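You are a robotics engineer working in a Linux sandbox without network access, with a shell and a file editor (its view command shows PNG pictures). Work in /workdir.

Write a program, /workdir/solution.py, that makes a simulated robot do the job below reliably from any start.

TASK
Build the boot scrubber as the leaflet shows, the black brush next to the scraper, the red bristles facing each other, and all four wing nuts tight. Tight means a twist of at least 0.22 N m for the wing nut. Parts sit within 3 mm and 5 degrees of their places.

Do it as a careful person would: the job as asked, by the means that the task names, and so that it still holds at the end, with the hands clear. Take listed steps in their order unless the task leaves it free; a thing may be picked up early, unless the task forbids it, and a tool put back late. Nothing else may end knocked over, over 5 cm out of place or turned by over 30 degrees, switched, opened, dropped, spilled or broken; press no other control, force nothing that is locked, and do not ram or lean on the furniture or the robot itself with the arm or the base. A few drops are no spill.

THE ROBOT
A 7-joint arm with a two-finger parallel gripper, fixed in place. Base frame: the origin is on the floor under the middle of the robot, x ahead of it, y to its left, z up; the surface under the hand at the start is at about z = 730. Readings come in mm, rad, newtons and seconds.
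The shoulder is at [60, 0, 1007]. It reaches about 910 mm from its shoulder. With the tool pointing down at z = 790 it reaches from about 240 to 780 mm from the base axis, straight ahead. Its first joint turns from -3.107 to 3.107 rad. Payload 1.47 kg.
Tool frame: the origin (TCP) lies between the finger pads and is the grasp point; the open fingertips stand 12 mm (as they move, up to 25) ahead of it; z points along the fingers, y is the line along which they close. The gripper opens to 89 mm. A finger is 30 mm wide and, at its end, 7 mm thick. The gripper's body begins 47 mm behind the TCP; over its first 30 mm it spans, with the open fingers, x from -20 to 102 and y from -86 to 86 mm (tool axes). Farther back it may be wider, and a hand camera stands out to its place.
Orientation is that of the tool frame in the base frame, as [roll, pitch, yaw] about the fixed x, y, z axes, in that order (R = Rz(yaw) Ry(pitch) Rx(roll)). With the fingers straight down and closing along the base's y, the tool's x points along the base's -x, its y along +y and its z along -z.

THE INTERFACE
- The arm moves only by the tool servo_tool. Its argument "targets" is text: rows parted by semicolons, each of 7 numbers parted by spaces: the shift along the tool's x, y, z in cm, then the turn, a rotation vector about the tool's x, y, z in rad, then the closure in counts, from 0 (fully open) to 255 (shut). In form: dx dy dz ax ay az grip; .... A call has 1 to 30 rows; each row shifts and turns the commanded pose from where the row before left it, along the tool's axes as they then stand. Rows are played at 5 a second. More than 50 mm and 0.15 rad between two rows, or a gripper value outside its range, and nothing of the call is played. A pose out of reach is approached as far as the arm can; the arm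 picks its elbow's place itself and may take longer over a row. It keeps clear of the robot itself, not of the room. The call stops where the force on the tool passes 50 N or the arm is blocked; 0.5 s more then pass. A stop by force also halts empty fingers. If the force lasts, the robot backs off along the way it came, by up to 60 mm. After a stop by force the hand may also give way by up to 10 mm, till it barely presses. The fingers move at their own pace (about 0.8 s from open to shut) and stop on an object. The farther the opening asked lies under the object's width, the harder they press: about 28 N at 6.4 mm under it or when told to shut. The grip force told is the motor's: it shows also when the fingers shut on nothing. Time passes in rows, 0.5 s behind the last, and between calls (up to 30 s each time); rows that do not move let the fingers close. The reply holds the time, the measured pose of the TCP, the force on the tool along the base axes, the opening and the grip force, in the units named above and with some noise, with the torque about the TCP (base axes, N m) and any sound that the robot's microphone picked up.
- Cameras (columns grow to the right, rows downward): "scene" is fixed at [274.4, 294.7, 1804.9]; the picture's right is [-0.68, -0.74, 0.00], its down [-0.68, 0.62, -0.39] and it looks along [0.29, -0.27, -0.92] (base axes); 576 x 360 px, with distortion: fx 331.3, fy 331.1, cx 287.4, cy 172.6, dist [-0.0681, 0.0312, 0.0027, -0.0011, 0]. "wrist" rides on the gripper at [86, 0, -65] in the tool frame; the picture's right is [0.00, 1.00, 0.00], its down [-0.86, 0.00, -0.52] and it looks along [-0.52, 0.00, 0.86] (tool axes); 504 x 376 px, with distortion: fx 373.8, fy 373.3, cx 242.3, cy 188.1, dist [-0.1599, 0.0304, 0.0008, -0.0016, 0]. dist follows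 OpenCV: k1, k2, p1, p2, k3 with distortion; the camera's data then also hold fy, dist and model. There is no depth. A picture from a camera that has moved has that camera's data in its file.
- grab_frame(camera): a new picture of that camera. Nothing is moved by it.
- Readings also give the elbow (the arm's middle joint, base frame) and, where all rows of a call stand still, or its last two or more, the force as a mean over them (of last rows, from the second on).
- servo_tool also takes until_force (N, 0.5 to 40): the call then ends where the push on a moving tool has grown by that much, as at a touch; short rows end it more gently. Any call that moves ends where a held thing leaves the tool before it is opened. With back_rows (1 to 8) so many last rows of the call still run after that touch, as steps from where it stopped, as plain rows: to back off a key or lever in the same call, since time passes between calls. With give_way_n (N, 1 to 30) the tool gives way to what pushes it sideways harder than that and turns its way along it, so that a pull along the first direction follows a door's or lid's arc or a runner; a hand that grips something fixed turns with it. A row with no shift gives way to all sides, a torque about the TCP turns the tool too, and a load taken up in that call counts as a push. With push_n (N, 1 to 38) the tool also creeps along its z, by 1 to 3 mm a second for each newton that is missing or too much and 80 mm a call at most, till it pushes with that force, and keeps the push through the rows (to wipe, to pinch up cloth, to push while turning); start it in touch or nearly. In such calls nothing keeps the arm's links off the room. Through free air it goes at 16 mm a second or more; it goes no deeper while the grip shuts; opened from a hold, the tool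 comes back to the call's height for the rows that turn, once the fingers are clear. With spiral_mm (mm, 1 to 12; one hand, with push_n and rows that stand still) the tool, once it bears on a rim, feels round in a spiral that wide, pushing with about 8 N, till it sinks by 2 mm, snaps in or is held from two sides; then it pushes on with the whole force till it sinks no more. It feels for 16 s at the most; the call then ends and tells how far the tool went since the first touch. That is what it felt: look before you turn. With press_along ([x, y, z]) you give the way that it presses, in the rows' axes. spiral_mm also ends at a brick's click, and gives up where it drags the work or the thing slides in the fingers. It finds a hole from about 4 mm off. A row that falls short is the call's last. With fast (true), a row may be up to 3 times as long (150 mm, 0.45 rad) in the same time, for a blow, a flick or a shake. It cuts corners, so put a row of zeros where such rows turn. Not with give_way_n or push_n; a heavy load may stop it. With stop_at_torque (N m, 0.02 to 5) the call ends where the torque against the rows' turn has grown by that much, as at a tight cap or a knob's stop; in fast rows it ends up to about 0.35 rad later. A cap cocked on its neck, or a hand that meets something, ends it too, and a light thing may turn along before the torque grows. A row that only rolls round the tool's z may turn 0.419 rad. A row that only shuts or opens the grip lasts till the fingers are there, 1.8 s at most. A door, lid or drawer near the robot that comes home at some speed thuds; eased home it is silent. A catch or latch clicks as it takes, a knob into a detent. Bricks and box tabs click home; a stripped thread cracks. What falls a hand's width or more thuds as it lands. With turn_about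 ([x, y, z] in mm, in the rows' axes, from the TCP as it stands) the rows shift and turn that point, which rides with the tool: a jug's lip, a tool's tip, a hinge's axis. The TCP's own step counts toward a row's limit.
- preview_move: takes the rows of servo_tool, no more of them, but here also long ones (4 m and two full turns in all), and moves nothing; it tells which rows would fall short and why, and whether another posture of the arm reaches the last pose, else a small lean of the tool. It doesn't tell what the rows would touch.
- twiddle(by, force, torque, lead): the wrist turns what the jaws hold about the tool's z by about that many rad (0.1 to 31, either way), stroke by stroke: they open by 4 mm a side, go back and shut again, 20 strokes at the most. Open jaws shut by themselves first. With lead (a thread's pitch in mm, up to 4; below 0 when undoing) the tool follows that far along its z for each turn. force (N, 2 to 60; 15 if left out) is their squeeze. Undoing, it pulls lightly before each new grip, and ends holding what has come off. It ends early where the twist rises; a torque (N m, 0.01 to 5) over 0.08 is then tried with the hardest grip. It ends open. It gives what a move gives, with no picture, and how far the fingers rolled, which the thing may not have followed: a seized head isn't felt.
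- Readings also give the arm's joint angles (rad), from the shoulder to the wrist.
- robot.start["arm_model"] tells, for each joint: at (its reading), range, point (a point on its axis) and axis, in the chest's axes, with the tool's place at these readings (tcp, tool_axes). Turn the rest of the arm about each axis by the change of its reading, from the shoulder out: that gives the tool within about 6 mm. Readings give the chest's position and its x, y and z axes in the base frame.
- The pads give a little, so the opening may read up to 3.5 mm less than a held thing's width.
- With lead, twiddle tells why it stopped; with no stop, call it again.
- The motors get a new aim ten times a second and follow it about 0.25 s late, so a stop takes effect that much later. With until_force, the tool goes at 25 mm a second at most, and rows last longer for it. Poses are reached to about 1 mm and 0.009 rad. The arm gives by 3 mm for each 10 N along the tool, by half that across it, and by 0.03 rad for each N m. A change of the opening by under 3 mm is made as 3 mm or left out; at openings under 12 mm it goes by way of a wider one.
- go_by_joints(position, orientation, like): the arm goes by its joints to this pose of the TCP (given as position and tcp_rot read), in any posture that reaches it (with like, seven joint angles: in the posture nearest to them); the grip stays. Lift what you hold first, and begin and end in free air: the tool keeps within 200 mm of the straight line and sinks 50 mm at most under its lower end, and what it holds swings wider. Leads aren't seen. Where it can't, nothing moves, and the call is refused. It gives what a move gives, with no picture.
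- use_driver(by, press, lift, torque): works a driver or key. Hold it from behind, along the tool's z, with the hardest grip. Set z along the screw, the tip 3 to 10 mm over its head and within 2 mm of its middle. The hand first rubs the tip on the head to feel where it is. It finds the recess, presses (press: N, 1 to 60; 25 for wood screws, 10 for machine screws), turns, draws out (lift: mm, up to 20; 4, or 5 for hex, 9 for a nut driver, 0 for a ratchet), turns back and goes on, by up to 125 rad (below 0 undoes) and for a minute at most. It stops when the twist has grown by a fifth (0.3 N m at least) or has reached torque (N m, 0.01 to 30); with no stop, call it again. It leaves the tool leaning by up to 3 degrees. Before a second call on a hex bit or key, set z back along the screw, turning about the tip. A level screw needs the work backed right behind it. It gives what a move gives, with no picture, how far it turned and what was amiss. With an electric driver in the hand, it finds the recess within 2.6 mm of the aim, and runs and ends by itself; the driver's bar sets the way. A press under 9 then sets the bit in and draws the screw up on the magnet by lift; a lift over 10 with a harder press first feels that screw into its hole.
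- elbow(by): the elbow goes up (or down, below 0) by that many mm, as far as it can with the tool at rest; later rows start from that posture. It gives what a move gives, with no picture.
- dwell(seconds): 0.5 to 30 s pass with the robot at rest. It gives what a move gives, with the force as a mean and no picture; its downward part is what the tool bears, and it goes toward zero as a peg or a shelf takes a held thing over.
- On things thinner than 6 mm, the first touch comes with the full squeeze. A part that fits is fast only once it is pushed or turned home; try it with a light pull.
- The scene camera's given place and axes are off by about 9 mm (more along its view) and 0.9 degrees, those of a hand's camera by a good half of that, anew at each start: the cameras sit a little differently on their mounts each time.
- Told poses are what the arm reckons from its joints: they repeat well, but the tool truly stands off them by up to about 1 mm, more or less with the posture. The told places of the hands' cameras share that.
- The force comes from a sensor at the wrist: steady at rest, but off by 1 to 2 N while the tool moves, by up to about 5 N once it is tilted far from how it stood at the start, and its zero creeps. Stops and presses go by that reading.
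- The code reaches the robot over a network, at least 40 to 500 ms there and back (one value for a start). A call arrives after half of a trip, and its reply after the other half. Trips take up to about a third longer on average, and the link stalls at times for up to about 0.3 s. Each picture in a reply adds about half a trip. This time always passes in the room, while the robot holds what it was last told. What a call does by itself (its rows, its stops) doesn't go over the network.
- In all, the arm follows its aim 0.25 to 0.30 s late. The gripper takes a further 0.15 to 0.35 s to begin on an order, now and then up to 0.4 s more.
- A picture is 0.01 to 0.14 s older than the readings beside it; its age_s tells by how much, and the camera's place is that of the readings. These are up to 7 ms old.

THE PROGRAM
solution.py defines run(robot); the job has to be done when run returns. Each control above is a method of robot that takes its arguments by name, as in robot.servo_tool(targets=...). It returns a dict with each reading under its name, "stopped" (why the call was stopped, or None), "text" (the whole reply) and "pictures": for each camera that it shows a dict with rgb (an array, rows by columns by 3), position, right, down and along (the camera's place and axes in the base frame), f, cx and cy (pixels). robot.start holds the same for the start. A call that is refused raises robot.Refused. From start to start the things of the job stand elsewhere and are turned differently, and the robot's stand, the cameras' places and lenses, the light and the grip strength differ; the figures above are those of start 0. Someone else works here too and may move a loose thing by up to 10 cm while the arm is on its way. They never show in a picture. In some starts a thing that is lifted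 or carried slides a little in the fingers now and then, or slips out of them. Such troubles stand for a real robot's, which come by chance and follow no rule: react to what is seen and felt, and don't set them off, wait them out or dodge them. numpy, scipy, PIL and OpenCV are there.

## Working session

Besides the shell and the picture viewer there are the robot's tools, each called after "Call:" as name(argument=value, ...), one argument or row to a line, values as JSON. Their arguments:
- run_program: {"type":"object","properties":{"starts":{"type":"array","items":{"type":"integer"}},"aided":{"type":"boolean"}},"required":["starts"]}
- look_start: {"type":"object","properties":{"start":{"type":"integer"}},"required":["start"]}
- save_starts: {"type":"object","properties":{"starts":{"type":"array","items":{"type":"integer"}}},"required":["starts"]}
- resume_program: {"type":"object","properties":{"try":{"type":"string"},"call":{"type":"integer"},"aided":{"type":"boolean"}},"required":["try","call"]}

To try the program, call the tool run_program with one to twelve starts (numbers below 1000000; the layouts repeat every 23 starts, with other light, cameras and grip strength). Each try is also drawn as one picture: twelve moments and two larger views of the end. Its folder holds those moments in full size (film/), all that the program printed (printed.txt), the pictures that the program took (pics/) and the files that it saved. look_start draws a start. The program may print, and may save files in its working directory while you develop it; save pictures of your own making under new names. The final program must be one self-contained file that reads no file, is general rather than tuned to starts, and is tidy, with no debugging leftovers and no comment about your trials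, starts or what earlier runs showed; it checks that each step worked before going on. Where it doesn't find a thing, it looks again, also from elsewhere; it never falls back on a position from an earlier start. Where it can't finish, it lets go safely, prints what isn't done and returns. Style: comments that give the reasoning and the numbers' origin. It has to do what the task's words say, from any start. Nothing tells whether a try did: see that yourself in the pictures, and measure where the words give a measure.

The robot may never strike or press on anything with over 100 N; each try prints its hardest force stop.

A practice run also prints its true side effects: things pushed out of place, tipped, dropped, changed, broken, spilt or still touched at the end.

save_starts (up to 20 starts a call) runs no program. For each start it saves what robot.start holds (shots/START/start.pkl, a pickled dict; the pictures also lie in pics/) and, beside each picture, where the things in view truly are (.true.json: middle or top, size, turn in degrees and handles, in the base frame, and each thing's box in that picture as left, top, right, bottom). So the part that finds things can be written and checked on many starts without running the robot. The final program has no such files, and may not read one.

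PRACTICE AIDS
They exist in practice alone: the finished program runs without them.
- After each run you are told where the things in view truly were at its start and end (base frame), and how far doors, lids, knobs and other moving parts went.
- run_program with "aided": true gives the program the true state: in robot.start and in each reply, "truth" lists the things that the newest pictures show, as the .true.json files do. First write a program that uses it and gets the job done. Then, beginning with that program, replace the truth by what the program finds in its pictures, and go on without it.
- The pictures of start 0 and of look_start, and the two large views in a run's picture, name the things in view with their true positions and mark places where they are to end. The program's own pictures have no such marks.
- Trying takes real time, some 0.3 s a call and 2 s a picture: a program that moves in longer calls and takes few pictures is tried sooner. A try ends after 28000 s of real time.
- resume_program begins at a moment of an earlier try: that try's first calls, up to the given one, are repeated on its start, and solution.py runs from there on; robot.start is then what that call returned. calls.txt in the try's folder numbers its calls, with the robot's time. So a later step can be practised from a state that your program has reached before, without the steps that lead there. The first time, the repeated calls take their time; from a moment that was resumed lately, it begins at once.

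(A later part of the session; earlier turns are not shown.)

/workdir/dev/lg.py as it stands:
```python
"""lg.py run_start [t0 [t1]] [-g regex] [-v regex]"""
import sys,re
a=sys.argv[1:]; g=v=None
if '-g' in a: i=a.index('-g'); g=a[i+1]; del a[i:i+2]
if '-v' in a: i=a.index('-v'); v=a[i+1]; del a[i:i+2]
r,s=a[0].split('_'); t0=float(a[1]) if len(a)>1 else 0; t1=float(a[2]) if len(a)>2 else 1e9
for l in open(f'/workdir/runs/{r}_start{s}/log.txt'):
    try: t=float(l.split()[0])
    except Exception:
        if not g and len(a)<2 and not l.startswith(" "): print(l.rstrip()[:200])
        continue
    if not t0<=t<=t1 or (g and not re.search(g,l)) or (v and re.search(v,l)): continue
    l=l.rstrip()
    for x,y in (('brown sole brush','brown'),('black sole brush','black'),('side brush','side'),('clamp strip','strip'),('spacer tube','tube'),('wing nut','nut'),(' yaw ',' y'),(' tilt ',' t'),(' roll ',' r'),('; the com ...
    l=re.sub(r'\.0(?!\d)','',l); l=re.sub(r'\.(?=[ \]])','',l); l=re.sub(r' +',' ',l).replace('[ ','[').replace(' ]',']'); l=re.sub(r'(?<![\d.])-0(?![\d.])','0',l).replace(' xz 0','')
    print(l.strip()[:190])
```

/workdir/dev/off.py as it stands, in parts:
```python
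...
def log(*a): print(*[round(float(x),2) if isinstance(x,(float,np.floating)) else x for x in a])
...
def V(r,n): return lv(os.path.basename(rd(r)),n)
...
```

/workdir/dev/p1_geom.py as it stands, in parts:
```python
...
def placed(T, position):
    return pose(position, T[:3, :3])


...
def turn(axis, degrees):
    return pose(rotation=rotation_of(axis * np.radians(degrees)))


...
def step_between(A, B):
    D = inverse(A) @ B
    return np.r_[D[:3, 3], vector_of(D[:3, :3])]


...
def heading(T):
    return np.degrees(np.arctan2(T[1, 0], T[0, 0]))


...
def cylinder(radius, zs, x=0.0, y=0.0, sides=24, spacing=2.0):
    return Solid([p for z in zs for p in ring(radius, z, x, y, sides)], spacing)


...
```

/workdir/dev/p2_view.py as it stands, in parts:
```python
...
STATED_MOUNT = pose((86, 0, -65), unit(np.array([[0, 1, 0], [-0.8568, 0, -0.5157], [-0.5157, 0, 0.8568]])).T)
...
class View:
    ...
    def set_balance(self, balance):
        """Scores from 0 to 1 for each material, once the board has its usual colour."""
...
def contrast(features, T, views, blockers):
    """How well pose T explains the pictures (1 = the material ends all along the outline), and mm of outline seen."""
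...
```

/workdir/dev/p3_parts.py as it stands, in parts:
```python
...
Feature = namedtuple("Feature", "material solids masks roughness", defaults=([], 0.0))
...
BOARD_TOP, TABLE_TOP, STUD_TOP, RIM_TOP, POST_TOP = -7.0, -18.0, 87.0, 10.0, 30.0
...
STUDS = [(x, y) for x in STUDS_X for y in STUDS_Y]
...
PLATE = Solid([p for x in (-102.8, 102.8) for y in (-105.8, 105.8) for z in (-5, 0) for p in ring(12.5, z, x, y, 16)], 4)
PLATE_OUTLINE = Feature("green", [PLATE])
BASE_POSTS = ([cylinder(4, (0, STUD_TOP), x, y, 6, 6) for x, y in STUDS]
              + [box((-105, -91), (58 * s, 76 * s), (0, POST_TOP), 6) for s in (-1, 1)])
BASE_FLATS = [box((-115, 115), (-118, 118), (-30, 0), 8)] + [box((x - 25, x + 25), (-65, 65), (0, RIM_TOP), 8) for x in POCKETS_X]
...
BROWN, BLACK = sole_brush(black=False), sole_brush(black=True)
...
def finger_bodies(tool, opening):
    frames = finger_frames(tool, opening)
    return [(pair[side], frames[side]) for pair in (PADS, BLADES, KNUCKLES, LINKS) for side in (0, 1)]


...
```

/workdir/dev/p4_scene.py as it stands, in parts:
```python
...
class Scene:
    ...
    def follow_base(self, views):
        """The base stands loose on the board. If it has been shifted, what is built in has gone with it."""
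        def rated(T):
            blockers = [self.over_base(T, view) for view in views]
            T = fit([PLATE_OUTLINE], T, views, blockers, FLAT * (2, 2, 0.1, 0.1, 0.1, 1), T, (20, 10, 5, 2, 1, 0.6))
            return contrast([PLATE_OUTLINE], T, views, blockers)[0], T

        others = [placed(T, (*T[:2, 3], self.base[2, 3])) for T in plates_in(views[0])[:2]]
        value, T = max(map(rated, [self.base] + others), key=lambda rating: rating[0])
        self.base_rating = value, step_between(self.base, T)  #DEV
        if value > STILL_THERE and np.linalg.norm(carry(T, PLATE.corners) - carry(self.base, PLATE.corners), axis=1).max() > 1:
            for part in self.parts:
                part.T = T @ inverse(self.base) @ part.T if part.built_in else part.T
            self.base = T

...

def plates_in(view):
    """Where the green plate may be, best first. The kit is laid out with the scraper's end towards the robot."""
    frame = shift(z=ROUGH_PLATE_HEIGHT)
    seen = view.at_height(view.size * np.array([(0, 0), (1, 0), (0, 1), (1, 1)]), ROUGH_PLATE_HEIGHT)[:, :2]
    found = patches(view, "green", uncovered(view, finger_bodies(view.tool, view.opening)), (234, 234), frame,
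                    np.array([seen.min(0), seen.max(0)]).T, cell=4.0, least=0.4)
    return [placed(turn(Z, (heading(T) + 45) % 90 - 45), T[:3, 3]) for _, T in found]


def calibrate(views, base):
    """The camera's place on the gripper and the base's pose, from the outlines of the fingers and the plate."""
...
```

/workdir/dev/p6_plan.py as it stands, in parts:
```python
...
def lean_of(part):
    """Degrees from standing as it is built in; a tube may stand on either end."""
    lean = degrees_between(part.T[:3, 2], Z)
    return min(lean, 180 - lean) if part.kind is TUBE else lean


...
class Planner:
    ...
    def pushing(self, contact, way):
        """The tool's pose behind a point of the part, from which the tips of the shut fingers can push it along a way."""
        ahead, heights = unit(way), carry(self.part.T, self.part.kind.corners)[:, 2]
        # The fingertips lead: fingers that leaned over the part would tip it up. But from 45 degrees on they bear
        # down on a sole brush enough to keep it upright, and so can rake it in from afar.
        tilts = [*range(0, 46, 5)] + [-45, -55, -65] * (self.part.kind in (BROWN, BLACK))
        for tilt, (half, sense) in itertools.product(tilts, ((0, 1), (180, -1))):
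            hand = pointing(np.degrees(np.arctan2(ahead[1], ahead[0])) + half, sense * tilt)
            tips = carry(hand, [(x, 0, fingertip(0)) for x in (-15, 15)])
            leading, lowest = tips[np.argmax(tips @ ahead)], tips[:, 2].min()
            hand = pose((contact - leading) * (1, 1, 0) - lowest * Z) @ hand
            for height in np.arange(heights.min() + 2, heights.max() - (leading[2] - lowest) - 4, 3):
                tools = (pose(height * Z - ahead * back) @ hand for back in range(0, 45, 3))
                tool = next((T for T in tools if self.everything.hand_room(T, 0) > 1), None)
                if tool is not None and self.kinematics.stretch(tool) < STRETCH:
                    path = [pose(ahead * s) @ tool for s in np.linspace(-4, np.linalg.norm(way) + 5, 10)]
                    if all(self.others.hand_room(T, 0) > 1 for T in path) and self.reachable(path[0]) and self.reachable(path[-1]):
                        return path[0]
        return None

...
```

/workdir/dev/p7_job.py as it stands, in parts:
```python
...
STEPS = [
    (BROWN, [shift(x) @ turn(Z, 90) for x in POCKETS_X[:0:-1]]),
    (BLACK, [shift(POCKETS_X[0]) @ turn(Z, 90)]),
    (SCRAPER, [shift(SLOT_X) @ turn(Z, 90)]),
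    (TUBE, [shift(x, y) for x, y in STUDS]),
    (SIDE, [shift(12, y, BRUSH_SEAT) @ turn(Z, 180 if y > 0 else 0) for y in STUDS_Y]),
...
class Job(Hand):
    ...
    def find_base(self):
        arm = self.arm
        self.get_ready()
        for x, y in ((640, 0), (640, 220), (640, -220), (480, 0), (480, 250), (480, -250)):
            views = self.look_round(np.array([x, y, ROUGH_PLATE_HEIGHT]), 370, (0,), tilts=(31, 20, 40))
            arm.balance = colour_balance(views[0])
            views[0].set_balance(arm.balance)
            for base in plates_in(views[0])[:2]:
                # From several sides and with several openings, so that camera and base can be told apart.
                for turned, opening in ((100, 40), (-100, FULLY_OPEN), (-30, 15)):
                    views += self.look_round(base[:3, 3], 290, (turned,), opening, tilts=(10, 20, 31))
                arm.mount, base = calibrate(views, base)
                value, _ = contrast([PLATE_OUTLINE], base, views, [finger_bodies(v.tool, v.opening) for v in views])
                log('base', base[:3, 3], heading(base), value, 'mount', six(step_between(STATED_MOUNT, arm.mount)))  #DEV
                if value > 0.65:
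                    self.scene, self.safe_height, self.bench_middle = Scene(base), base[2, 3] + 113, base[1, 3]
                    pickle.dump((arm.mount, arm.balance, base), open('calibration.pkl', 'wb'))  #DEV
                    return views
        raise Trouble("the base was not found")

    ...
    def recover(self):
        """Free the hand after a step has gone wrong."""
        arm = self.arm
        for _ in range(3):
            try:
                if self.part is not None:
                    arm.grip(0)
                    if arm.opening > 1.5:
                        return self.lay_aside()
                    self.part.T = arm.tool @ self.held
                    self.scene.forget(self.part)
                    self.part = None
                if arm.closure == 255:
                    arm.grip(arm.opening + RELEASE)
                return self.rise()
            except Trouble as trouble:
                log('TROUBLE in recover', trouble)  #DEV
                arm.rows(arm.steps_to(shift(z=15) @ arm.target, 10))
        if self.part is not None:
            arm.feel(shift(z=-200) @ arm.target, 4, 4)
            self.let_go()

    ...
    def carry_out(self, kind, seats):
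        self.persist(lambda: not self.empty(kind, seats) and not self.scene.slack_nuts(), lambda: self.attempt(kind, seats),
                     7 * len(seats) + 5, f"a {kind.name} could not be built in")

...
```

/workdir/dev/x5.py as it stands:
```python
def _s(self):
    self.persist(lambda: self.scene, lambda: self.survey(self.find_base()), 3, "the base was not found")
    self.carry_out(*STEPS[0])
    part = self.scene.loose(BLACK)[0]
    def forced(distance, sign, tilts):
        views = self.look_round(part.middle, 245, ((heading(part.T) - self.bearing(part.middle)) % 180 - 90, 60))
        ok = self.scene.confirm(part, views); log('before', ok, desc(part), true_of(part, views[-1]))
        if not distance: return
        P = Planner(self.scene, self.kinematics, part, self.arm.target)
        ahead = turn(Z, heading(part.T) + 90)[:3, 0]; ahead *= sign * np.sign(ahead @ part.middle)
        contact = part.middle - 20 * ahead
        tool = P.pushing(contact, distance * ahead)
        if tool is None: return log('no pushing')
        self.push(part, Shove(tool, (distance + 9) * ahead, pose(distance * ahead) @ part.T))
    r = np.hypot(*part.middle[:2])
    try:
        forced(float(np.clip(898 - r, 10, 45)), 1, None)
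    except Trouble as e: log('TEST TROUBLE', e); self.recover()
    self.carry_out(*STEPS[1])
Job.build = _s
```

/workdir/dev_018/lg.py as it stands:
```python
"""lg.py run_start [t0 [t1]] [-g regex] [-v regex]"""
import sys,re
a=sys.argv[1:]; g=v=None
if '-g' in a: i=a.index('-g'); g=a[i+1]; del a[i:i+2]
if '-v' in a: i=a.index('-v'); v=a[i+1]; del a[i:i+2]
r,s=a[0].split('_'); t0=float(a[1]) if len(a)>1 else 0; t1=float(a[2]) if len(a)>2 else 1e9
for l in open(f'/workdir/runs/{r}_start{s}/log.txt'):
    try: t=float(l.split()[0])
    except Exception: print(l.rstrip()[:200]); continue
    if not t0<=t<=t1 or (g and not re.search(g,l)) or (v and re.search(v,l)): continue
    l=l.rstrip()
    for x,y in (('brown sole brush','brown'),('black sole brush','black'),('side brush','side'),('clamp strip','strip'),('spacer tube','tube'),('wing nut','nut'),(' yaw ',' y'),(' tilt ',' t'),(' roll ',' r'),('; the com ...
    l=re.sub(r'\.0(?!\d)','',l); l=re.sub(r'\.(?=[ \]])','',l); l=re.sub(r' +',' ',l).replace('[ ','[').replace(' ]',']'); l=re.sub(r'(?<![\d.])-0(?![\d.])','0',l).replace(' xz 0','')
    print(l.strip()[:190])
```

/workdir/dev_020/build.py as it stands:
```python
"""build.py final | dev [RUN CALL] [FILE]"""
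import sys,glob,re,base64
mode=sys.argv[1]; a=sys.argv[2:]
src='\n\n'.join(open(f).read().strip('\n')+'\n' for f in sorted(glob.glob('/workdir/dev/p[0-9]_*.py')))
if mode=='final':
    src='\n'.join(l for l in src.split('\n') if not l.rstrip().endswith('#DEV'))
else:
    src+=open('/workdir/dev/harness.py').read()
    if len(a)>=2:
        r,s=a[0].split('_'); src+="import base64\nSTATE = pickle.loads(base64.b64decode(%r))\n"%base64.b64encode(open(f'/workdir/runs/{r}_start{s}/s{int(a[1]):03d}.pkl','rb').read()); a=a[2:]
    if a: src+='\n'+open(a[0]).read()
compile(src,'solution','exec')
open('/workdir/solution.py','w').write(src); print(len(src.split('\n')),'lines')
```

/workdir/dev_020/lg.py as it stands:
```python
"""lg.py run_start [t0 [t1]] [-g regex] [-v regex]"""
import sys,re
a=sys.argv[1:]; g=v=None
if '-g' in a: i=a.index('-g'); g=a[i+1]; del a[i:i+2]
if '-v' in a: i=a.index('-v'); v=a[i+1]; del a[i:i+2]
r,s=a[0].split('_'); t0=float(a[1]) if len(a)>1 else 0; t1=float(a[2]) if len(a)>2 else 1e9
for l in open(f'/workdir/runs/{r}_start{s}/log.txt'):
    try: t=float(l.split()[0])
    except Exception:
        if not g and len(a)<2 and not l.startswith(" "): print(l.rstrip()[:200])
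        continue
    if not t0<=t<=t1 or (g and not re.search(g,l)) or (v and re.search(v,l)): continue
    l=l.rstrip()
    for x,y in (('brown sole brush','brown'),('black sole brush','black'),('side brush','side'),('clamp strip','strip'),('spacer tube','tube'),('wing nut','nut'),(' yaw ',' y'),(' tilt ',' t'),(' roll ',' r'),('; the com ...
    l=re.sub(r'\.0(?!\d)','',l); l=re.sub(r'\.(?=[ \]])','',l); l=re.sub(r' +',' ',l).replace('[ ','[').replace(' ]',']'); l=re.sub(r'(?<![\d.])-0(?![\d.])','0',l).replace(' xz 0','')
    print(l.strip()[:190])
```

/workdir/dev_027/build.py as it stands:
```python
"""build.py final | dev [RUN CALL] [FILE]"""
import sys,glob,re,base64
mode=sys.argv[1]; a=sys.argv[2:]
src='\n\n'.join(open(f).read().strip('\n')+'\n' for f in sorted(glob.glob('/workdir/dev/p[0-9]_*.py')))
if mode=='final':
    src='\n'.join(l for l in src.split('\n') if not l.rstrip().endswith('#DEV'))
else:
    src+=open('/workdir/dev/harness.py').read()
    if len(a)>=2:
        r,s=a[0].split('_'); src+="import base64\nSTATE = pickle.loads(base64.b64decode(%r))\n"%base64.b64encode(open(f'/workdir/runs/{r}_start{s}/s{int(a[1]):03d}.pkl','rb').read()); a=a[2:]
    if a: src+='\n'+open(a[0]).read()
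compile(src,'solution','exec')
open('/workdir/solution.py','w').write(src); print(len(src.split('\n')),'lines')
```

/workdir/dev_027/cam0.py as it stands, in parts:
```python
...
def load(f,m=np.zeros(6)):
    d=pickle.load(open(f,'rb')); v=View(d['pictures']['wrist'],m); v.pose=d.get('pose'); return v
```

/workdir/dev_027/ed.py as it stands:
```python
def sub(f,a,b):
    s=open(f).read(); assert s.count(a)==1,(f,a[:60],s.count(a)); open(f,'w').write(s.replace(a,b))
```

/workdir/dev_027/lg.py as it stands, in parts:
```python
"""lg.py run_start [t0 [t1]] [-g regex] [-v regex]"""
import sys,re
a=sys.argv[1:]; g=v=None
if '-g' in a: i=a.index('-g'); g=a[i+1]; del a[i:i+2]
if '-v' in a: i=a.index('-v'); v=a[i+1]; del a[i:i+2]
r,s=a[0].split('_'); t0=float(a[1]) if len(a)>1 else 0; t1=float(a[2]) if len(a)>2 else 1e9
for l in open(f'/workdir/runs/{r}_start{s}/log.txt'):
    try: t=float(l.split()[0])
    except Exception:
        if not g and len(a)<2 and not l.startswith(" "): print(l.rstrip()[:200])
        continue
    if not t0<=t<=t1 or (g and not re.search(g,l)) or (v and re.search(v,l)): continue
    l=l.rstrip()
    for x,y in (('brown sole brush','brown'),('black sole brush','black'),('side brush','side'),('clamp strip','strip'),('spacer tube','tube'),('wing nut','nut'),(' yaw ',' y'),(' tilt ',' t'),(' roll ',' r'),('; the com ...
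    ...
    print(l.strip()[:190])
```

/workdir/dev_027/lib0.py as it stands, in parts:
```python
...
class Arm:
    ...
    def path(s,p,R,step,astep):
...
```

```bash
cd /workdir/dev; for s in 208 217 212; do echo == $s; python3 lg.py 031_$s 110 -v 'ways up|fetch' | awk '/before/{on=1} on' | cut -c1-160 | uniq -f1 | head -24; done
```

```text
== 208
121.3 before True black [776.9 -359 760.6] y90 t0 | [778 -359 760] y-90 t0
121.3 shove y0 t30 r0 [725.5 -359 770.9] [51.1 0.1 0]
133.6 pushed [50.4 0.1 0.6] [-1.8 0.1 2.9] None
138.1 seen 18 black [828 -358.7 755.4] y91 t23 [0.95 0.95] | [829 -359 755] y-90 t23
153 seen 19 black [827.9 -358.7 755.4] y91 t22 [0.94 0.93] | [829 -359 755] y-90 t23
153 shove y1 t55 r0 [845.9 -314.5 793.7] [-69 -0.7 0]
175.1 astray [0.2 0.1 4.5] [0.2 -0.2 0.7] 28 {'until_force': 7} True
175.1 pushed [-22.6 -0.1 4.5] [0.2 -0.2 0.7] row 12: the force on the tool changed by as much as was asked; the commanded pose now lies on the row's line as far
176.1 astray [0.3 -0.1 5.3] [0.1 0.2 0.3] 1 {} False
177.8 astray [-0.4 0.7 5.3] [-0.3 0.3 0] 4 {} False
182.8 not confirmed 21 black [806.3 -360 760] y138 t0 [0.23 0.21] | [830 -359 755] y-88 t24
182.8 found black [828.7 -358.8 755.4] y92 t23 0.87 | [830 -359 755] y-88 t24
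182.8 TROUBLE it is not where it was
189.9 seen 22 black [828.8 -358.3 755.5] y92 t23 [0.95 0.95] | [830 -359 755] y-88 t24
205.4 seen 23 black [828.8 -358.4 755.5] y92 t23 [0.93 0.92] | [830 -359 755] y-88 t24
205.4 shove y2 t55 r0 [845.7 -313.8 793.7] [-69 -2.2 0]
230.1 astray [-0.3 -0.5 6.4] [-0.1 0.1 0.3] 28 {'until_force': 7} True
230.1 pushed [-27.4 -1.3 6.4] [-0.1 0.1 0.3] row 14: the force on the tool changed by as much as was asked; the commanded pose now lies on the row's line as far
231.1 astray [0.3 -0.5 7.9] [-0.3 0.2 0.4] 1 {} False
232.7 astray [-1 1.3 7.4] [0.3 0.7 -0.2] 4 {} False
237.9 not confirmed 25 black [807.1 -360 760] y139 t0 [0.25 0.21] | [830 -359 755] y-88 t24
237.9 found black [828.8 -359 755.4] y92 t23 0.92 | [830 -359 755] y-88 t24
237.9 TROUBLE it is not where it was
244.7 seen 26 black [829.1 -358.5 755.3] y92 t23 [0.93 0.93] | [830 -359 755] y-88 t24
== 217
142.8 before True black [789.3 -349.5 761.9] y64 t0 | [790 -349 760] y64 t0
142.8 shove y-26 t25 r0 [744.1 -327.5 772] [39 -19 0]
155 pushed [39.1 -19.2 0.7] [-0.3 -0.1 0.1] None
159.5 seen 21 black [825.7 -361.2 758.9] y73 t14 xz -4 [0.88 0.88] | [826 -361 757] y73 t14
180.1 seen 22 black [825.6 -361.3 759] y73 t14 xz -4 [0.92 0.98] | [826 -361 757] y73 t14
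180.1 shove y-17 t55 r0 [854 -324.5 797.9] [-65.9 20.4 0]
211.9 astray [-0.5 -1.8 7.2] [0.9 -0.2 1.4] 28 {'until_force': 7} True
211.9 pushed [-41.1 10.7 7.2] [0.9 -0.2 1.4] row 20: the force on the tool changed by as much as was asked; the commanded pose now lies on the row's line as far
212.9 astray [-0.6 -2.6 6.6] [0.3 -0.2 0.8] 1 {} False
214.5 astray [-1 -1.3 6.9] [0.6 0 0.4] 4 {} False
220 seen 24 black [831.6 -364.4 756.6] y88 t21 [0.93 0.89] | [832 -364 755] y88 t22
220 shove y-2 t55 r0 [845.8 -320.9 798.1] [-68.9 2.6 0]
249.1 astray [0 -0.6 7] [1.3 0.2 1.8] 28 {'until_force': 7} True
249.1 pushed [-30.8 0.6 7] [1.3 0.2 1.8] row 15: the force on the tool changed by as much as was asked; the commanded pose now lies on the row's line as far alo
250.1 astray [0.4 -1.1 6.3] [0.4 0.1 0.5] 1 {} False
251.6 astray [-0.7 -0.9 6.2] [0.3 -0.1 0.3] 4 {} False
256.6 not confirmed 26 black [809.9 -364.7 761.3] y135 t0 [0.22 0.21] | [834 -365 754] y90 t19
256.6 found black [834.2 -365.1 750.4] y89 t0 0.78 | [834 -365 754] y90 t19
256.6 TROUBLE it is not where it was
260.6 seen 27 black [835.3 -364.7 750.4] y90 t0 [0.72 0.72] | [834 -365 754] y90 t19
260.6 TROUBLE the hand cannot get at it
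270.1 seen 29 black [834.5 -364.4 750.6] y90 t0 [0.81 0.8] | [834 -365 754] y90 t19
270.1 TROUBLE the hand cannot get at it
280.9 seen 31 black [833.1 -365.4 756.1] y90 t19 [0.93 0.93] | [834 -365 754] y90 t19
== 212
154.2 before True black [789.5 -336.2 760.9] y62 t0 | [789 -338 760] y-118 t0
154.2 shove y-28 t25 r0 [745.3 -312.4 770.9] [42.7 -23.1 0]
167.4 pushed [42.6 -23.5 0.6] [-0.1 -0.1 0] None
172 seen 18 black [830.2 -351.4 757.5] y71 t12 xz -4 [0.9 0.9] | [829 -353 757] y-109 t13
194.1 seen 19 black [829.9 -351.5 757.4] y71 t13 xz -4 [0.9 0.95] | [829 -353 757] y-109 t13
194.1 shove y-19 t55 r0 [859.8 -315.7 796.9] [-65.2 22.7 0]
226.7 astray [-0.9 -2.2 6.7] [0.9 0 2] 28 {'until_force': 7} True
226.7 pushed [-44.6 13 6.7] [0.9 0 2] row 22: the force on the tool changed by as much as was asked; the commanded pose now lies on the row's line as far along 
227.8 astray [-1.2 -2.8 6.9] [0 -0.5 -0.2] 1 {} False
229.6 astray [-1.7 -1.7 7] [0.3 -0.4 -0.1] 4 {} False
231.3 astray [-2.3 -1.5 7.3] [0 -0.1 0.1] 1 {} False
237.2 seen 21 black [833 -352 749.7] y92 t0 [0.76 0.73] | [835 -353 754] y-90 t18
237.2 TROUBLE the hand cannot get at it
257.7 seen 23 black [836.5 -351.3 749.7] y89 t0 [0.83 0.83] | [835 -353 754] y-90 t18
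257.7 TROUBLE the hand cannot get at it
268.5 seen 25 black [836.4 -349.7 749.6] y88 t0 [0.71 0.77] | [835 -353 754] y-90 t18
268.5 TROUBLE the hand cannot get at it
277.1 seen 26 black [836.9 -349.6 749.5] y88 t0 [0.72 0.72] | [835 -353 754] y-90 t18
277.1 TROUBLE the hand cannot get at it
286.6 seen 28 black [836.2 -349.6 749.6] y88 t0 [0.76 0.76] | [835 -353 754] y-90 t18
286.6 TROUBLE the hand cannot get at it
296.6 seen 30 black [836.6 -349.6 749.6] y88 t0 [0.73 0.73] | [835 -353 754] y-90 t18
296.6 TROUBLE the hand cannot get at it
306.9 seen 32 black [836.5 -349.6 749.6] y88 t0 [0.75 0.76] | [835 -353 754] y-90 t18
```

```bash
cd /workdir/dev; cat > e1.py <<'E'
from ed import sub
sub('p6_plan.py', "[-45, -55, -65] * (self.part.kind in (BROWN, BLACK))", "[-45, -55, -65] * (self.part.kind in (BROWN, BLACK) and lean_of(self.part) < 5)")
sub('p6_plan.py', "down on a sole brush enough", "down on a level sole brush enough")
sub('x5.py', "forced(float(np.clip(898 - r, 10, 45)), 1, None)", "forced(float(np.clip(880 - r, 3, 12)), 1, None); forced(45, -1, None); forced(0, 0, None)")
sub('x5.py', "    self.carry_out(*STEPS[1])\n", "")
E
python3 e1.py; python3 build.py dev x5.py
```

```text
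2274 lines
```

Call:
run_program(
  starts=[217,212],
  aided=true,
)

```text
start 217: the program ran to its end; ended at 118 s after 58 calls; force stops 0; side effects: none; picture: runs/032_start217/film.png
truly, at the start (base frame, mm): black sole brush middle [790.0, -349.0, 760.0], turned 64.0 degrees; brown sole brush middle [706.0, -359.0, 760.0], turned -90.0 degrees; brown sole brush middle [634.0, -359.0, 760.0], turned -90.0 degrees; mud scraper middle [573.0, -359.0, 766.0], turned -90.0 degrees; side brush middle [718.0, 304.0, 758.0], turned 90.0 degrees; clamp strip middle [698.0, 113.0, 751.0], turned -90.0 degrees; side brush middle [698.0, 196.0, 758.0], turned -90.0 degrees; clamp strip middle [698.0, -231.0, 751.0], turned -90.0 degrees; spacer tube middle [503.0, 284.0, 759.0], turned 157.0 degrees; spacer tube middle [550.0, 249.0, 759.0], turned 173.0 degrees; spacer tube middle [457.0, -23.0, 748.0], turned 108.0 degrees; spacer tube middle [429.0, 181.0, 748.0], turned 152.0 degrees; wing nut middle [508.0, -166.0, 749.0], turned 17.0 degrees; wing nut middle [449.0, -267.0, 738.0], turned 115.0 degrees; wing nut middle [509.0, -322.0, 749.0], turned -140.0 degrees; wing nut middle [430.0, -387.0, 738.0], turned 5.0 degrees
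truly, at the end (base frame, mm): black sole brush middle [790.0, -349.0, 760.0], turned 64.0 degrees; brown sole brush middle [748.0, -59.0, 767.0], turned -90.0 degrees; brown sole brush middle [686.0, -58.0, 767.0], turned -90.0 degrees; mud scraper middle [573.0, -359.0, 766.0], turned -90.0 degrees; side brush middle [718.0, 304.0, 758.0], turned 90.0 degrees; clamp strip middle [698.0, 113.0, 751.0], turned -90.0 degrees; side brush middle [698.0, 196.0, 758.0], turned -90.0 degrees; clamp strip middle [698.0, -231.0, 751.0], turned -90.0 degrees; spacer tube middle [503.0, 284.0, 759.0], turned 157.0 degrees; spacer tube middle [550.0, 249.0, 759.0], turned 173.0 degrees; spacer tube middle [457.0, -23.0, 748.0], turned 108.0 degrees; spacer tube middle [429.0, 181.0, 748.0], turned 152.0 degrees; wing nut middle [510.0, -165.0, 749.0], turned 17.0 degrees; wing nut middle [449.0, -267.0, 738.0], turned 115.0 degrees; wing nut middle [511.0, -321.0, 749.0], turned -140.0 degrees; wing nut middle [430.0, -387.0, 738.0], turned 5.0 degrees
Not finished: can't multiply sequence by non-int of type 'numpy.bool'. Not built in: 1 x black sole brush, 1 x scraper, 4 x spacer tube, 2 x side brush, 2 x clamp strip, 4 x wing nut.

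start 212: the program ran to its end; ended at 142 s after 60 calls; force stops 0; side effects: none; picture: runs/032_start212/film.png
truly, at the start (base frame, mm): black sole brush middle [789.0, -338.0, 760.0], turned -118.0 degrees; brown sole brush middle [706.0, -359.0, 760.0], turned -90.0 degrees; brown sole brush middle [634.0, -359.0, 760.0], turned -90.0 degrees; mud scraper middle [573.0, -359.0, 766.0], turned -90.0 degrees; side brush middle [698.0, 288.0, 758.0], turned -90.0 degrees; clamp strip middle [698.0, 113.0, 751.0], turned -90.0 degrees; side brush middle [698.0, 196.0, 758.0], turned -90.0 degrees; clamp strip middle [698.0, -231.0, 751.0], turned -90.0 degrees; spacer tube middle [578.0, 257.0, 759.0], turned 92.0 degrees; spacer tube middle [533.0, 240.0, 759.0], turned -90.0 degrees; spacer tube middle [434.0, 104.0, 748.0], turned 15.0 degrees; spacer tube middle [498.0, 7.0, 759.0], turned -155.0 degrees; wing nut middle [522.0, -134.0, 749.0], turned -180.0 degrees; wing nut middle [474.0, -234.0, 737.0], turned -117.0 degrees; wing nut middle [528.0, -376.0, 749.0], turned -121.0 degrees; wing nut middle [442.0, -401.0, 738.0], turned -67.0 degrees
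truly, at the end (base frame, mm): black sole brush middle [789.0, -338.0, 760.0], turned -118.0 degrees; brown sole brush middle [748.0, -58.0, 767.0], turned -90.0 degrees; brown sole brush middle [686.0, -58.0, 767.0], turned -90.0 degrees; mud scraper middle [573.0, -359.0, 766.0], turned -90.0 degrees; side brush middle [698.0, 288.0, 758.0], turned -90.0 degrees; clamp strip middle [698.0, 113.0, 751.0], turned -90.0 degrees; side brush middle [698.0, 196.0, 758.0], turned -90.0 degrees; clamp strip middle [698.0, -231.0, 751.0], turned -90.0 degrees; spacer tube middle [578.0, 257.0, 759.0], turned 92.0 degrees; spacer tube middle [533.0, 240.0, 759.0], turned -90.0 degrees; spacer tube middle [434.0, 104.0, 748.0], turned 15.0 degrees; spacer tube middle [498.0, 7.0, 759.0], turned -155.0 degrees; wing nut middle [525.0, -134.0, 749.0], turned -180.0 degrees; wing nut middle [474.0, -234.0, 737.0], turned -117.0 degrees; wing nut middle [529.0, -374.0, 749.0], turned -121.0 degrees; wing nut middle [442.0, -401.0, 738.0], turned -67.0 degrees
Not finished: can't multiply sequence by non-int of type 'numpy.bool'. Not built in: 1 x black sole brush, 1 x scraper, 4 x spacer tube, 2 x side brush, 2 x clamp strip, 4 x wing nut.
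```

```bash
cd /workdir/dev; for s in 217 212; do echo == $s; python3 lg.py 032_$s 110 -v 'ways up|fetch' | awk '/before/{on=1} on' | cut -c1-160 | uniq -f1 | head -24; done
```

```text
== 217
116.2 before True black [789.3 -349.6 761.9] y64 t0 | [790 -349 760] y64 t0
116.2 Traceback (most recent call last):
116.2 end 123.99
== 212
139.2 before True black [789.4 -336.3 760.8] y62 t0 | [789 -338 760] y-118 t0
139.2 Traceback (most recent call last):
139.2 end 155.25
```

```bash
cd /workdir/dev; cat > e1.py <<'E'
from ed import sub
sub('p6_plan.py', "tilts = [*range(0, 46, 5)] + [-45, -55, -65] * (self.part.kind in (BROWN, BLACK) and lean_of(self.part) < 5)", "rakes = (-45, -55, -65) if self.part.kind in (BROWN, BLACK) and lean_of(self.part) < 5 else ()")
sub('p6_plan.py', "itertools.product(tilts, ((0, 1), (180, -1)))", "itertools.product((*range(0, 46, 5), *rakes), ((0, 1), (180, -1)))")
E
python3 e1.py; python3 t14.py black 18 v | cut -c1-150 | grep -v ^stage; python3 build.py dev x5.py
```

```text
Counter({'None': 6, 'stage rough': 5, 'final': 4, 'stage': 2, 'shove': 1})
None | 4 030_188 black sole brush [ 824.7 -425.7  757.8] yaw 104 tilt 15 xz 4 rel [ 153. -318.] 11.1s
None | 5 030_189 black sole brush [ 813.5 -403.   760. ] yaw 62 tilt 0 xz 0 v rel [ 139. -343.] 13.7s
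None | 9 030_193 black sole brush [ 826.  -373.8  750.2] yaw 56 tilt 0 xz -0  rel [ 152. -366.] 0.9s
None | 10 030_194 black sole brush [ 821.5 -358.7  757.4] yaw 74 tilt 16 xz -4 rel [ 149. -299.] 17.2s
None | 11 030_196 black sole brush [ 847.  -307.8  749.4] yaw 95 tilt 0 xz -0  rel [ 174. -248.] 10.4s
None | 13 030_185 black sole brush [ 827.  -414.   757.3] yaw 99 tilt 17 xz 3  rel [ 153. -354.] 10.5s
shove yaw -27 tilt 55 roll 0 way [-62.  31.   0.] | 17 030_189 black sole brush [ 807.  -363.1  760. ] yaw 63 tilt 0 xz 0 v rel [ 132. -303.] 13.3s
2274 lines
```

Call:
run_program(
  starts=[217,212],
  aided=true,
)

```text
start 217: the program ran to its end; ended at 163 s after 81 calls; force stops 0; side effects: none; picture: runs/033_start217/film.png
truly, at the start (base frame, mm): black sole brush middle [790.0, -349.0, 760.0], turned 64.0 degrees; brown sole brush middle [706.0, -359.0, 760.0], turned -90.0 degrees; brown sole brush middle [634.0, -359.0, 760.0], turned -90.0 degrees; mud scraper middle [573.0, -359.0, 766.0], turned -90.0 degrees; side brush middle [718.0, 304.0, 758.0], turned 90.0 degrees; clamp strip middle [698.0, 113.0, 751.0], turned -90.0 degrees; side brush middle [698.0, 196.0, 758.0], turned -90.0 degrees; clamp strip middle [698.0, -231.0, 751.0], turned -90.0 degrees; spacer tube middle [503.0, 284.0, 759.0], turned 157.0 degrees; spacer tube middle [550.0, 249.0, 759.0], turned 173.0 degrees; spacer tube middle [457.0, -23.0, 748.0], turned 108.0 degrees; spacer tube middle [429.0, 181.0, 748.0], turned 152.0 degrees; wing nut middle [508.0, -166.0, 749.0], turned 17.0 degrees; wing nut middle [449.0, -267.0, 738.0], turned 115.0 degrees; wing nut middle [509.0, -322.0, 749.0], turned -140.0 degrees; wing nut middle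 [430.0, -387.0, 738.0], turned 5.0 degrees
truly, at the end (base frame, mm): black sole brush middle [766.0, -340.0, 760.0], turned 69.0 degrees; brown sole brush middle [748.0, -58.0, 767.0], turned -90.0 degrees; brown sole brush middle [686.0, -58.0, 767.0], turned -90.0 degrees; mud scraper middle [573.0, -359.0, 766.0], turned -90.0 degrees; side brush middle [718.0, 304.0, 758.0], turned 90.0 degrees; clamp strip middle [698.0, 113.0, 751.0], turned -90.0 degrees; side brush middle [698.0, 196.0, 758.0], turned -90.0 degrees; clamp strip middle [698.0, -231.0, 751.0], turned -90.0 degrees; spacer tube middle [503.0, 284.0, 759.0], turned 157.0 degrees; spacer tube middle [550.0, 249.0, 759.0], turned 173.0 degrees; spacer tube middle [457.0, -23.0, 748.0], turned 108.0 degrees; spacer tube middle [429.0, 181.0, 748.0], turned 152.0 degrees; wing nut middle [510.0, -165.0, 749.0], turned 17.0 degrees; wing nut middle [449.0, -267.0, 738.0], turned 115.0 degrees; wing nut middle [511.0, -321.0, 749.0], turned -140.0 degrees; wing nut middle [430.0, -387.0, 738.0], turned 5.0 degrees
The boot scrubber is built, and its four wing nuts are tight.

start 212: the program ran to its end; ended at 188 s after 80 calls; force stops 0; side effects: none; picture: runs/033_start212/film.png
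truly, at the start (base frame, mm): black sole brush middle [789.0, -338.0, 760.0], turned -118.0 degrees; brown sole brush middle [706.0, -359.0, 760.0], turned -90.0 degrees; brown sole brush middle [634.0, -359.0, 760.0], turned -90.0 degrees; mud scraper middle [573.0, -359.0, 766.0], turned -90.0 degrees; side brush middle [698.0, 288.0, 758.0], turned -90.0 degrees; clamp strip middle [698.0, 113.0, 751.0], turned -90.0 degrees; side brush middle [698.0, 196.0, 758.0], turned -90.0 degrees; clamp strip middle [698.0, -231.0, 751.0], turned -90.0 degrees; spacer tube middle [578.0, 257.0, 759.0], turned 92.0 degrees; spacer tube middle [533.0, 240.0, 759.0], turned -90.0 degrees; spacer tube middle [434.0, 104.0, 748.0], turned 15.0 degrees; spacer tube middle [498.0, 7.0, 759.0], turned -155.0 degrees; wing nut middle [522.0, -134.0, 749.0], turned -180.0 degrees; wing nut middle [474.0, -234.0, 737.0], turned -117.0 degrees; wing nut middle [528.0, -376.0, 749.0], turned -121.0 degrees; wing nut middle [442.0, -401.0, 738.0], turned -67.0 degrees
truly, at the end (base frame, mm): black sole brush middle [766.0, -323.0, 760.0], turned -121.0 degrees; brown sole brush middle [748.0, -59.0, 767.0], turned -90.0 degrees; brown sole brush middle [686.0, -58.0, 767.0], turned -90.0 degrees; mud scraper middle [573.0, -359.0, 766.0], turned -90.0 degrees; side brush middle [698.0, 288.0, 758.0], turned -90.0 degrees; clamp strip middle [698.0, 113.0, 751.0], turned -90.0 degrees; side brush middle [698.0, 196.0, 758.0], turned -90.0 degrees; clamp strip middle [698.0, -231.0, 751.0], turned -90.0 degrees; spacer tube middle [578.0, 257.0, 759.0], turned 92.0 degrees; spacer tube middle [533.0, 240.0, 759.0], turned -90.0 degrees; spacer tube middle [434.0, 104.0, 748.0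], turned 15.0 degrees; spacer tube middle [498.0, 7.0, 759.0], turned -155.0 degrees; wing nut middle [525.0, -134.0, 749.0], turned -180.0 degrees; wing nut middle [474.0, -234.0, 737.0], turned -117.0 degrees; wing nut middle [529.0, -374.0, 749.0], turned -121.0 degrees; wing nut middle [442.0, -401.0, 738.0], turned -67.0 degrees
The boot scrubber is built, and its four wing nuts are tight.
```

```bash
cd /workdir/dev; for s in 217 212; do echo == $s; python3 lg.py 033_$s 110 -v 'ways up|fetch' | awk '/before/{on=1} on' | cut -c1-160 | uniq -f1 | head -24; done
```

```text
== 217
123.2 before True black [789.3 -349.4 761.9] y64 t0 | [790 -349 760] y64 t0
123.2 shove y-26 t20 r0 [745.4 -327.9 771.5] [18.9 -9.2 0]
133.5 pushed [19.8 -9.2 -0.4] [0 -0.1 0] None
140.2 before True black [803.4 -355.9 761.9] y64 t0 | [804 -355 760] y64 t0
140.2 shove y-26 t45 r0 [828.1 -367.8 801.7] [-48.7 23.4 0]
152.3 pushed [-47.7 22.9 1] [0.9 -0.2 1.9] None
161.1 before True black [765.9 -340.3 761.7] y69 t0 | [766 -340 760] y69 t0
161.1 end 198.91
== 212
145.6 before True black [789.4 -336.4 760.9] y62 t0 | [789 -338 760] y-118 t0
145.6 shove y-28 t20 r0 [746.4 -313.2 770.4] [18.5 -10 0]
156.8 pushed [18 -10.6 -0.3] [-0.4 -0.1 0] None
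164.3 before True black [802.4 -342.9 761] y62 t0 | [802 -344 760] y-118 t0
164.3 shove y-28 t45 r0 [834.7 -359.8 791.7] [-47.8 25.1 0]
177.6 pushed [-46.9 24.3 0.2] [0.7 -0.1 0.8] None
185.6 before True black [766.3 -321.3 760.9] y59 t0 | [766 -323 760] y-121 t0
185.6 end 232.6
```

```bash
cd /workdir/dev; cat > t3.py <<'E'
from off import *
F=Feature("steel",[cylinder(3.6,(STUD_TOP-12,STUD_TOP),x,y,12,2) for x,y in STUDS])
for r in sorted(glob.glob('/workdir/runs/0[23][057]_start*')):
    try: m,b,B=pickle.load(open(f'{r}/calibration.pkl','rb'))
    except Exception: continue
    n=os.path.basename(r).replace('_start','_')
    vs=[V(n,i) for i in (1,2,3,4)]
    for v in vs: v.mount=m; v.set_balance(b)
    bl=[finger_bodies(v.tool,v.opening) for v in vs]
    print(n,[round(contrast([F],B@turn(Z,a),vs,bl)[0],2) for a in (0,90,180,270)],end='; ')
E
python3 t3.py
```

```text
020_69 [0.69, 0.04, 0.06, 0.03]; 020_70 [0.74, 0.03, 0.02, 0.06]; 020_72 [0.71, 0.03, 0.03, 0.04]; 020_74 [0.61, 0.03, 0.05, 0.05]; 020_75 [0.69, 0.02, 0.03, 0.07]; 020_77 [0.59, 0.05, 0.02, 0.02]; 020_78 [0.67, 0.05, 0.08, 0.03]; 020_80 [0.72, 0.02, 0.05, 0.02]; 020_81 [0.73, 0.01, 0.04, 0.06]; 025_100 [0.61, 0.04, 0.04, 0.02]; 025_103 [0.67, 0.02, 0.05, 0.01]; 025_106 [0.65, 0.04, 0.03, 0.04]; 025_109 [0.69, 0.02, 0.02, 0.06]; 025_110 [0.66, 0.04, 0.02, 0.06]; 025_111 [0.67, 0.03, 0.03, 0.06]; 025_112 [0.67, 0.03, 0.07, 0.02]; 025_113 [0.71, 0.04, 0.04, 0.03]; 025_92 [0.69, 0.02, 0.07, 0.01]; 025_94 [0.61, 0.04, 0.04, 0.04]; 025_95 [0.68, 0.01, 0.02, 0.03]; 025_97 [0.71, 0.02, 0.03, 0.06]; 027_116 [0.72, 0.03, 0.04, 0.07]; 027_119 [0.68, 0.01, 0.04, 0.03]; 027_121 [0.65, 0.02, 0.04, 0.06]; 027_122 [0.68, 0.04, 0.03, 0.03]; 027_124 [0.67, 0.01, 0.05, 0.01]; 027_125 [0.69, 0.01, 0.03, 0.06]; 027_127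 [0.71, 0.02, 0.02, 0.06]; 027_128 [0.72, 0.01, 0.04, 0.06]; 027_130 [0.71, 0.01, 0.04, 0.05]; 027_131 [0.67, 0.02, 0.03, 0.04]; 027_135 [0.69, 0.03, 0.05, 0.02]; 027_137 [0.72, 0.02, 0.0, 0.07]; 030_184 [0.61, 0.02, 0.05, 0.02]; 030_185 [0.67, 0.02, 0.02, 0.05]; 030_186 [0.65, 0.05, 0.02, 0.03]; 030_187 [0.68, 0.01, 0.04, 0.03]; 030_188 [0.67, 0.02, 0.04, 0.03]; 030_189 [0.73, 0.01, 0.02, 0.06]; 030_190 [0.69, 0.03, 0.03, 0.06]; 030_191 [0.63, 0.04, 0.02, 0.04]; 030_192 [0.53, 0.04, 0.04, 0.04]; 030_193 [0.62, 0.02, 0.07, 0.02]; 030_194 [0.71, 0.02, 0.04, 0.07]; 030_196 [0.68, 0.02, 0.02, 0.05]; 
```

```bash
cd /workdir/dev; cat > e1.py <<'E'
from ed import sub
sub('p3_parts.py', '''PLATE_OUTLINE = Feature("green", [PLATE])
''', '''PLATE_OUTLINE = Feature("green", [PLATE])
STUD_ENDS = Feature("steel", [cylinder(3.6, (STUD_TOP - 12, STUD_TOP), x, y, 12) for x, y in STUDS])
''')
sub('p4_scene.py', '''def plates_in(view):
    """Where the green plate may be, best first. The kit is laid out with the scraper's end towards the robot."""
''', '''def plates_in(view, yaw=0):
    """Where the green plate may be, best first. It is nearly square, so of its four turns the nearest to `yaw` is given."""
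''')
sub('p4_scene.py', "turn(Z, (heading(T) + 45) % 90 - 45)", "turn(Z, yaw + (heading(T) - yaw + 45) % 90 - 45)")
sub('p4_scene.py', "for T in plates_in(views[0])[:2]]", "for T in plates_in(views[0], heading(self.base))[:2]]")
sub('p7_job.py', '''                arm.mount, base = calibrate(views, base)
                value, _ = contrast([PLATE_OUTLINE], base, views, [finger_bodies(v.tool, v.opening) for v in views])
''', '''                fingers = [finger_bodies(view.tool, view.opening) for view in views]
                _, base = calibrate(views, base)
                # The studs stand off the plate's middle, and so tell which way round it is.
                turns = [placed(turn(Z, heading(base) + yaw), base[:3, 3]) for yaw in (0, 90, 180, 270)]
                arm.mount, base = calibrate(views, max(turns, key=lambda T: contrast([STUD_ENDS], T, views, fingers)[0]))
                value, _ = contrast([PLATE_OUTLINE], base, views, fingers)
''')
sub('p7_job.py', '''            except Trouble as trouble:
                log('TROUBLE', trouble)  #DEV
''', '''            except (Trouble, ValueError) as trouble:    # a fit that has nothing to go by raises the latter
                log('TROUBLE', trouble, traceback.format_exc() * (not isinstance(trouble, Trouble)))  #DEV
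''')
E
python3 e1.py; cat > t3.py <<'E'
from off import *
for r in sorted(glob.glob('/workdir/runs/030_start*'))[:8]:
    m,b,B=pickle.load(open(f'{r}/calibration.pkl','rb'))
    n=os.path.basename(r).replace('_start','_')
    views=[V(n,i) for i in (1,2,3,4)]
    for v in views: v.mount=STATED_MOUNT; v.set_balance(b)
    fingers=[finger_bodies(v.tool,v.opening) for v in views]
    out=[]
    for y0 in (0,90):
        for v in views: v.mount=STATED_MOUNT
        t=time.time(); _,base=calibrate(views,plates_in(views[0],y0)[0])
        turns = [placed(turn(Z, heading(base) + yaw), base[:3, 3]) for yaw in (0, 90, 180, 270)]
        sc=[round(contrast([STUD_ENDS], T, views, fingers)[0],2) for T in turns]
        mount, base = calibrate(views, turns[int(np.argmax(sc))])
        out+=[sc,np.r_[step_between(B,base)[:3],np.degrees(step_between(B,base)[3:])].round(2),abs(step_between(m,mount)[:3]).max().round(2)]
    print(n,*out,round(time.time()-t,1))
E
python3 t3.py
```

```text
030_184 [0.61, 0.02, 0.05, 0.02] [ 0.  0.  0. -0.  0. -0.] 0.0 [0.01, 0.03, 0.04, 0.23] [ 0. -0. -0.  0.  0. -0.] 0.0 0.9
030_185 [0.67, 0.02, 0.02, 0.05] [-0.  0.  0.  0.  0.  0.] 0.0 [0.01, 0.01, 0.03, 0.21] [ 0.  0. -0.  0.  0. -0.] 0.0 0.9
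030_186 [0.65, 0.05, 0.02, 0.03] [-0.  0. -0. -0. -0.  0.] 0.0 [0.03, 0.04, 0.02, 0.24] [-0. -0. -0. -0.  0.  0.] 0.0 0.9
030_187 [0.69, 0.01, 0.04, 0.03] [-0. -0.  0. -0. -0.  0.] 0.0 [0.03, 0.03, 0.06, 0.22] [ 0.    0.    0.01 -0.   -0.    0.  ] 0.0 1.0
030_188 [0.67, 0.02, 0.04, 0.03] [-0. -0. -0.  0.  0. -0.] 0.0 [0.02, 0.01, 0.04, 0.15] [-0.  0. -0. -0. -0. -0.] 0.0 1.0
030_189 [0.73, 0.01, 0.02, 0.06] [-0. -0. -0.  0. -0.  0.] 0.0 [0.01, 0.02, 0.02, 0.2] [-0.  0. -0. -0. -0. -0.] 0.0 1.0
030_190 [0.69, 0.03, 0.03, 0.06] [-0. -0.  0.  0. -0.  0.] 0.0 [0.01, 0.02, 0.02, 0.2] [-0. -0. -0.  0.  0. -0.] 0.0 1.0
030_191 [0.64, 0.04, 0.02, 0.04] [ 0.  0.  0. -0.  0. -0.] 0.0 [0.03, 0.04, 0.03, 0.23] [ 0.  0. -0.  0.  0.  0.] 0.0 0.9
```

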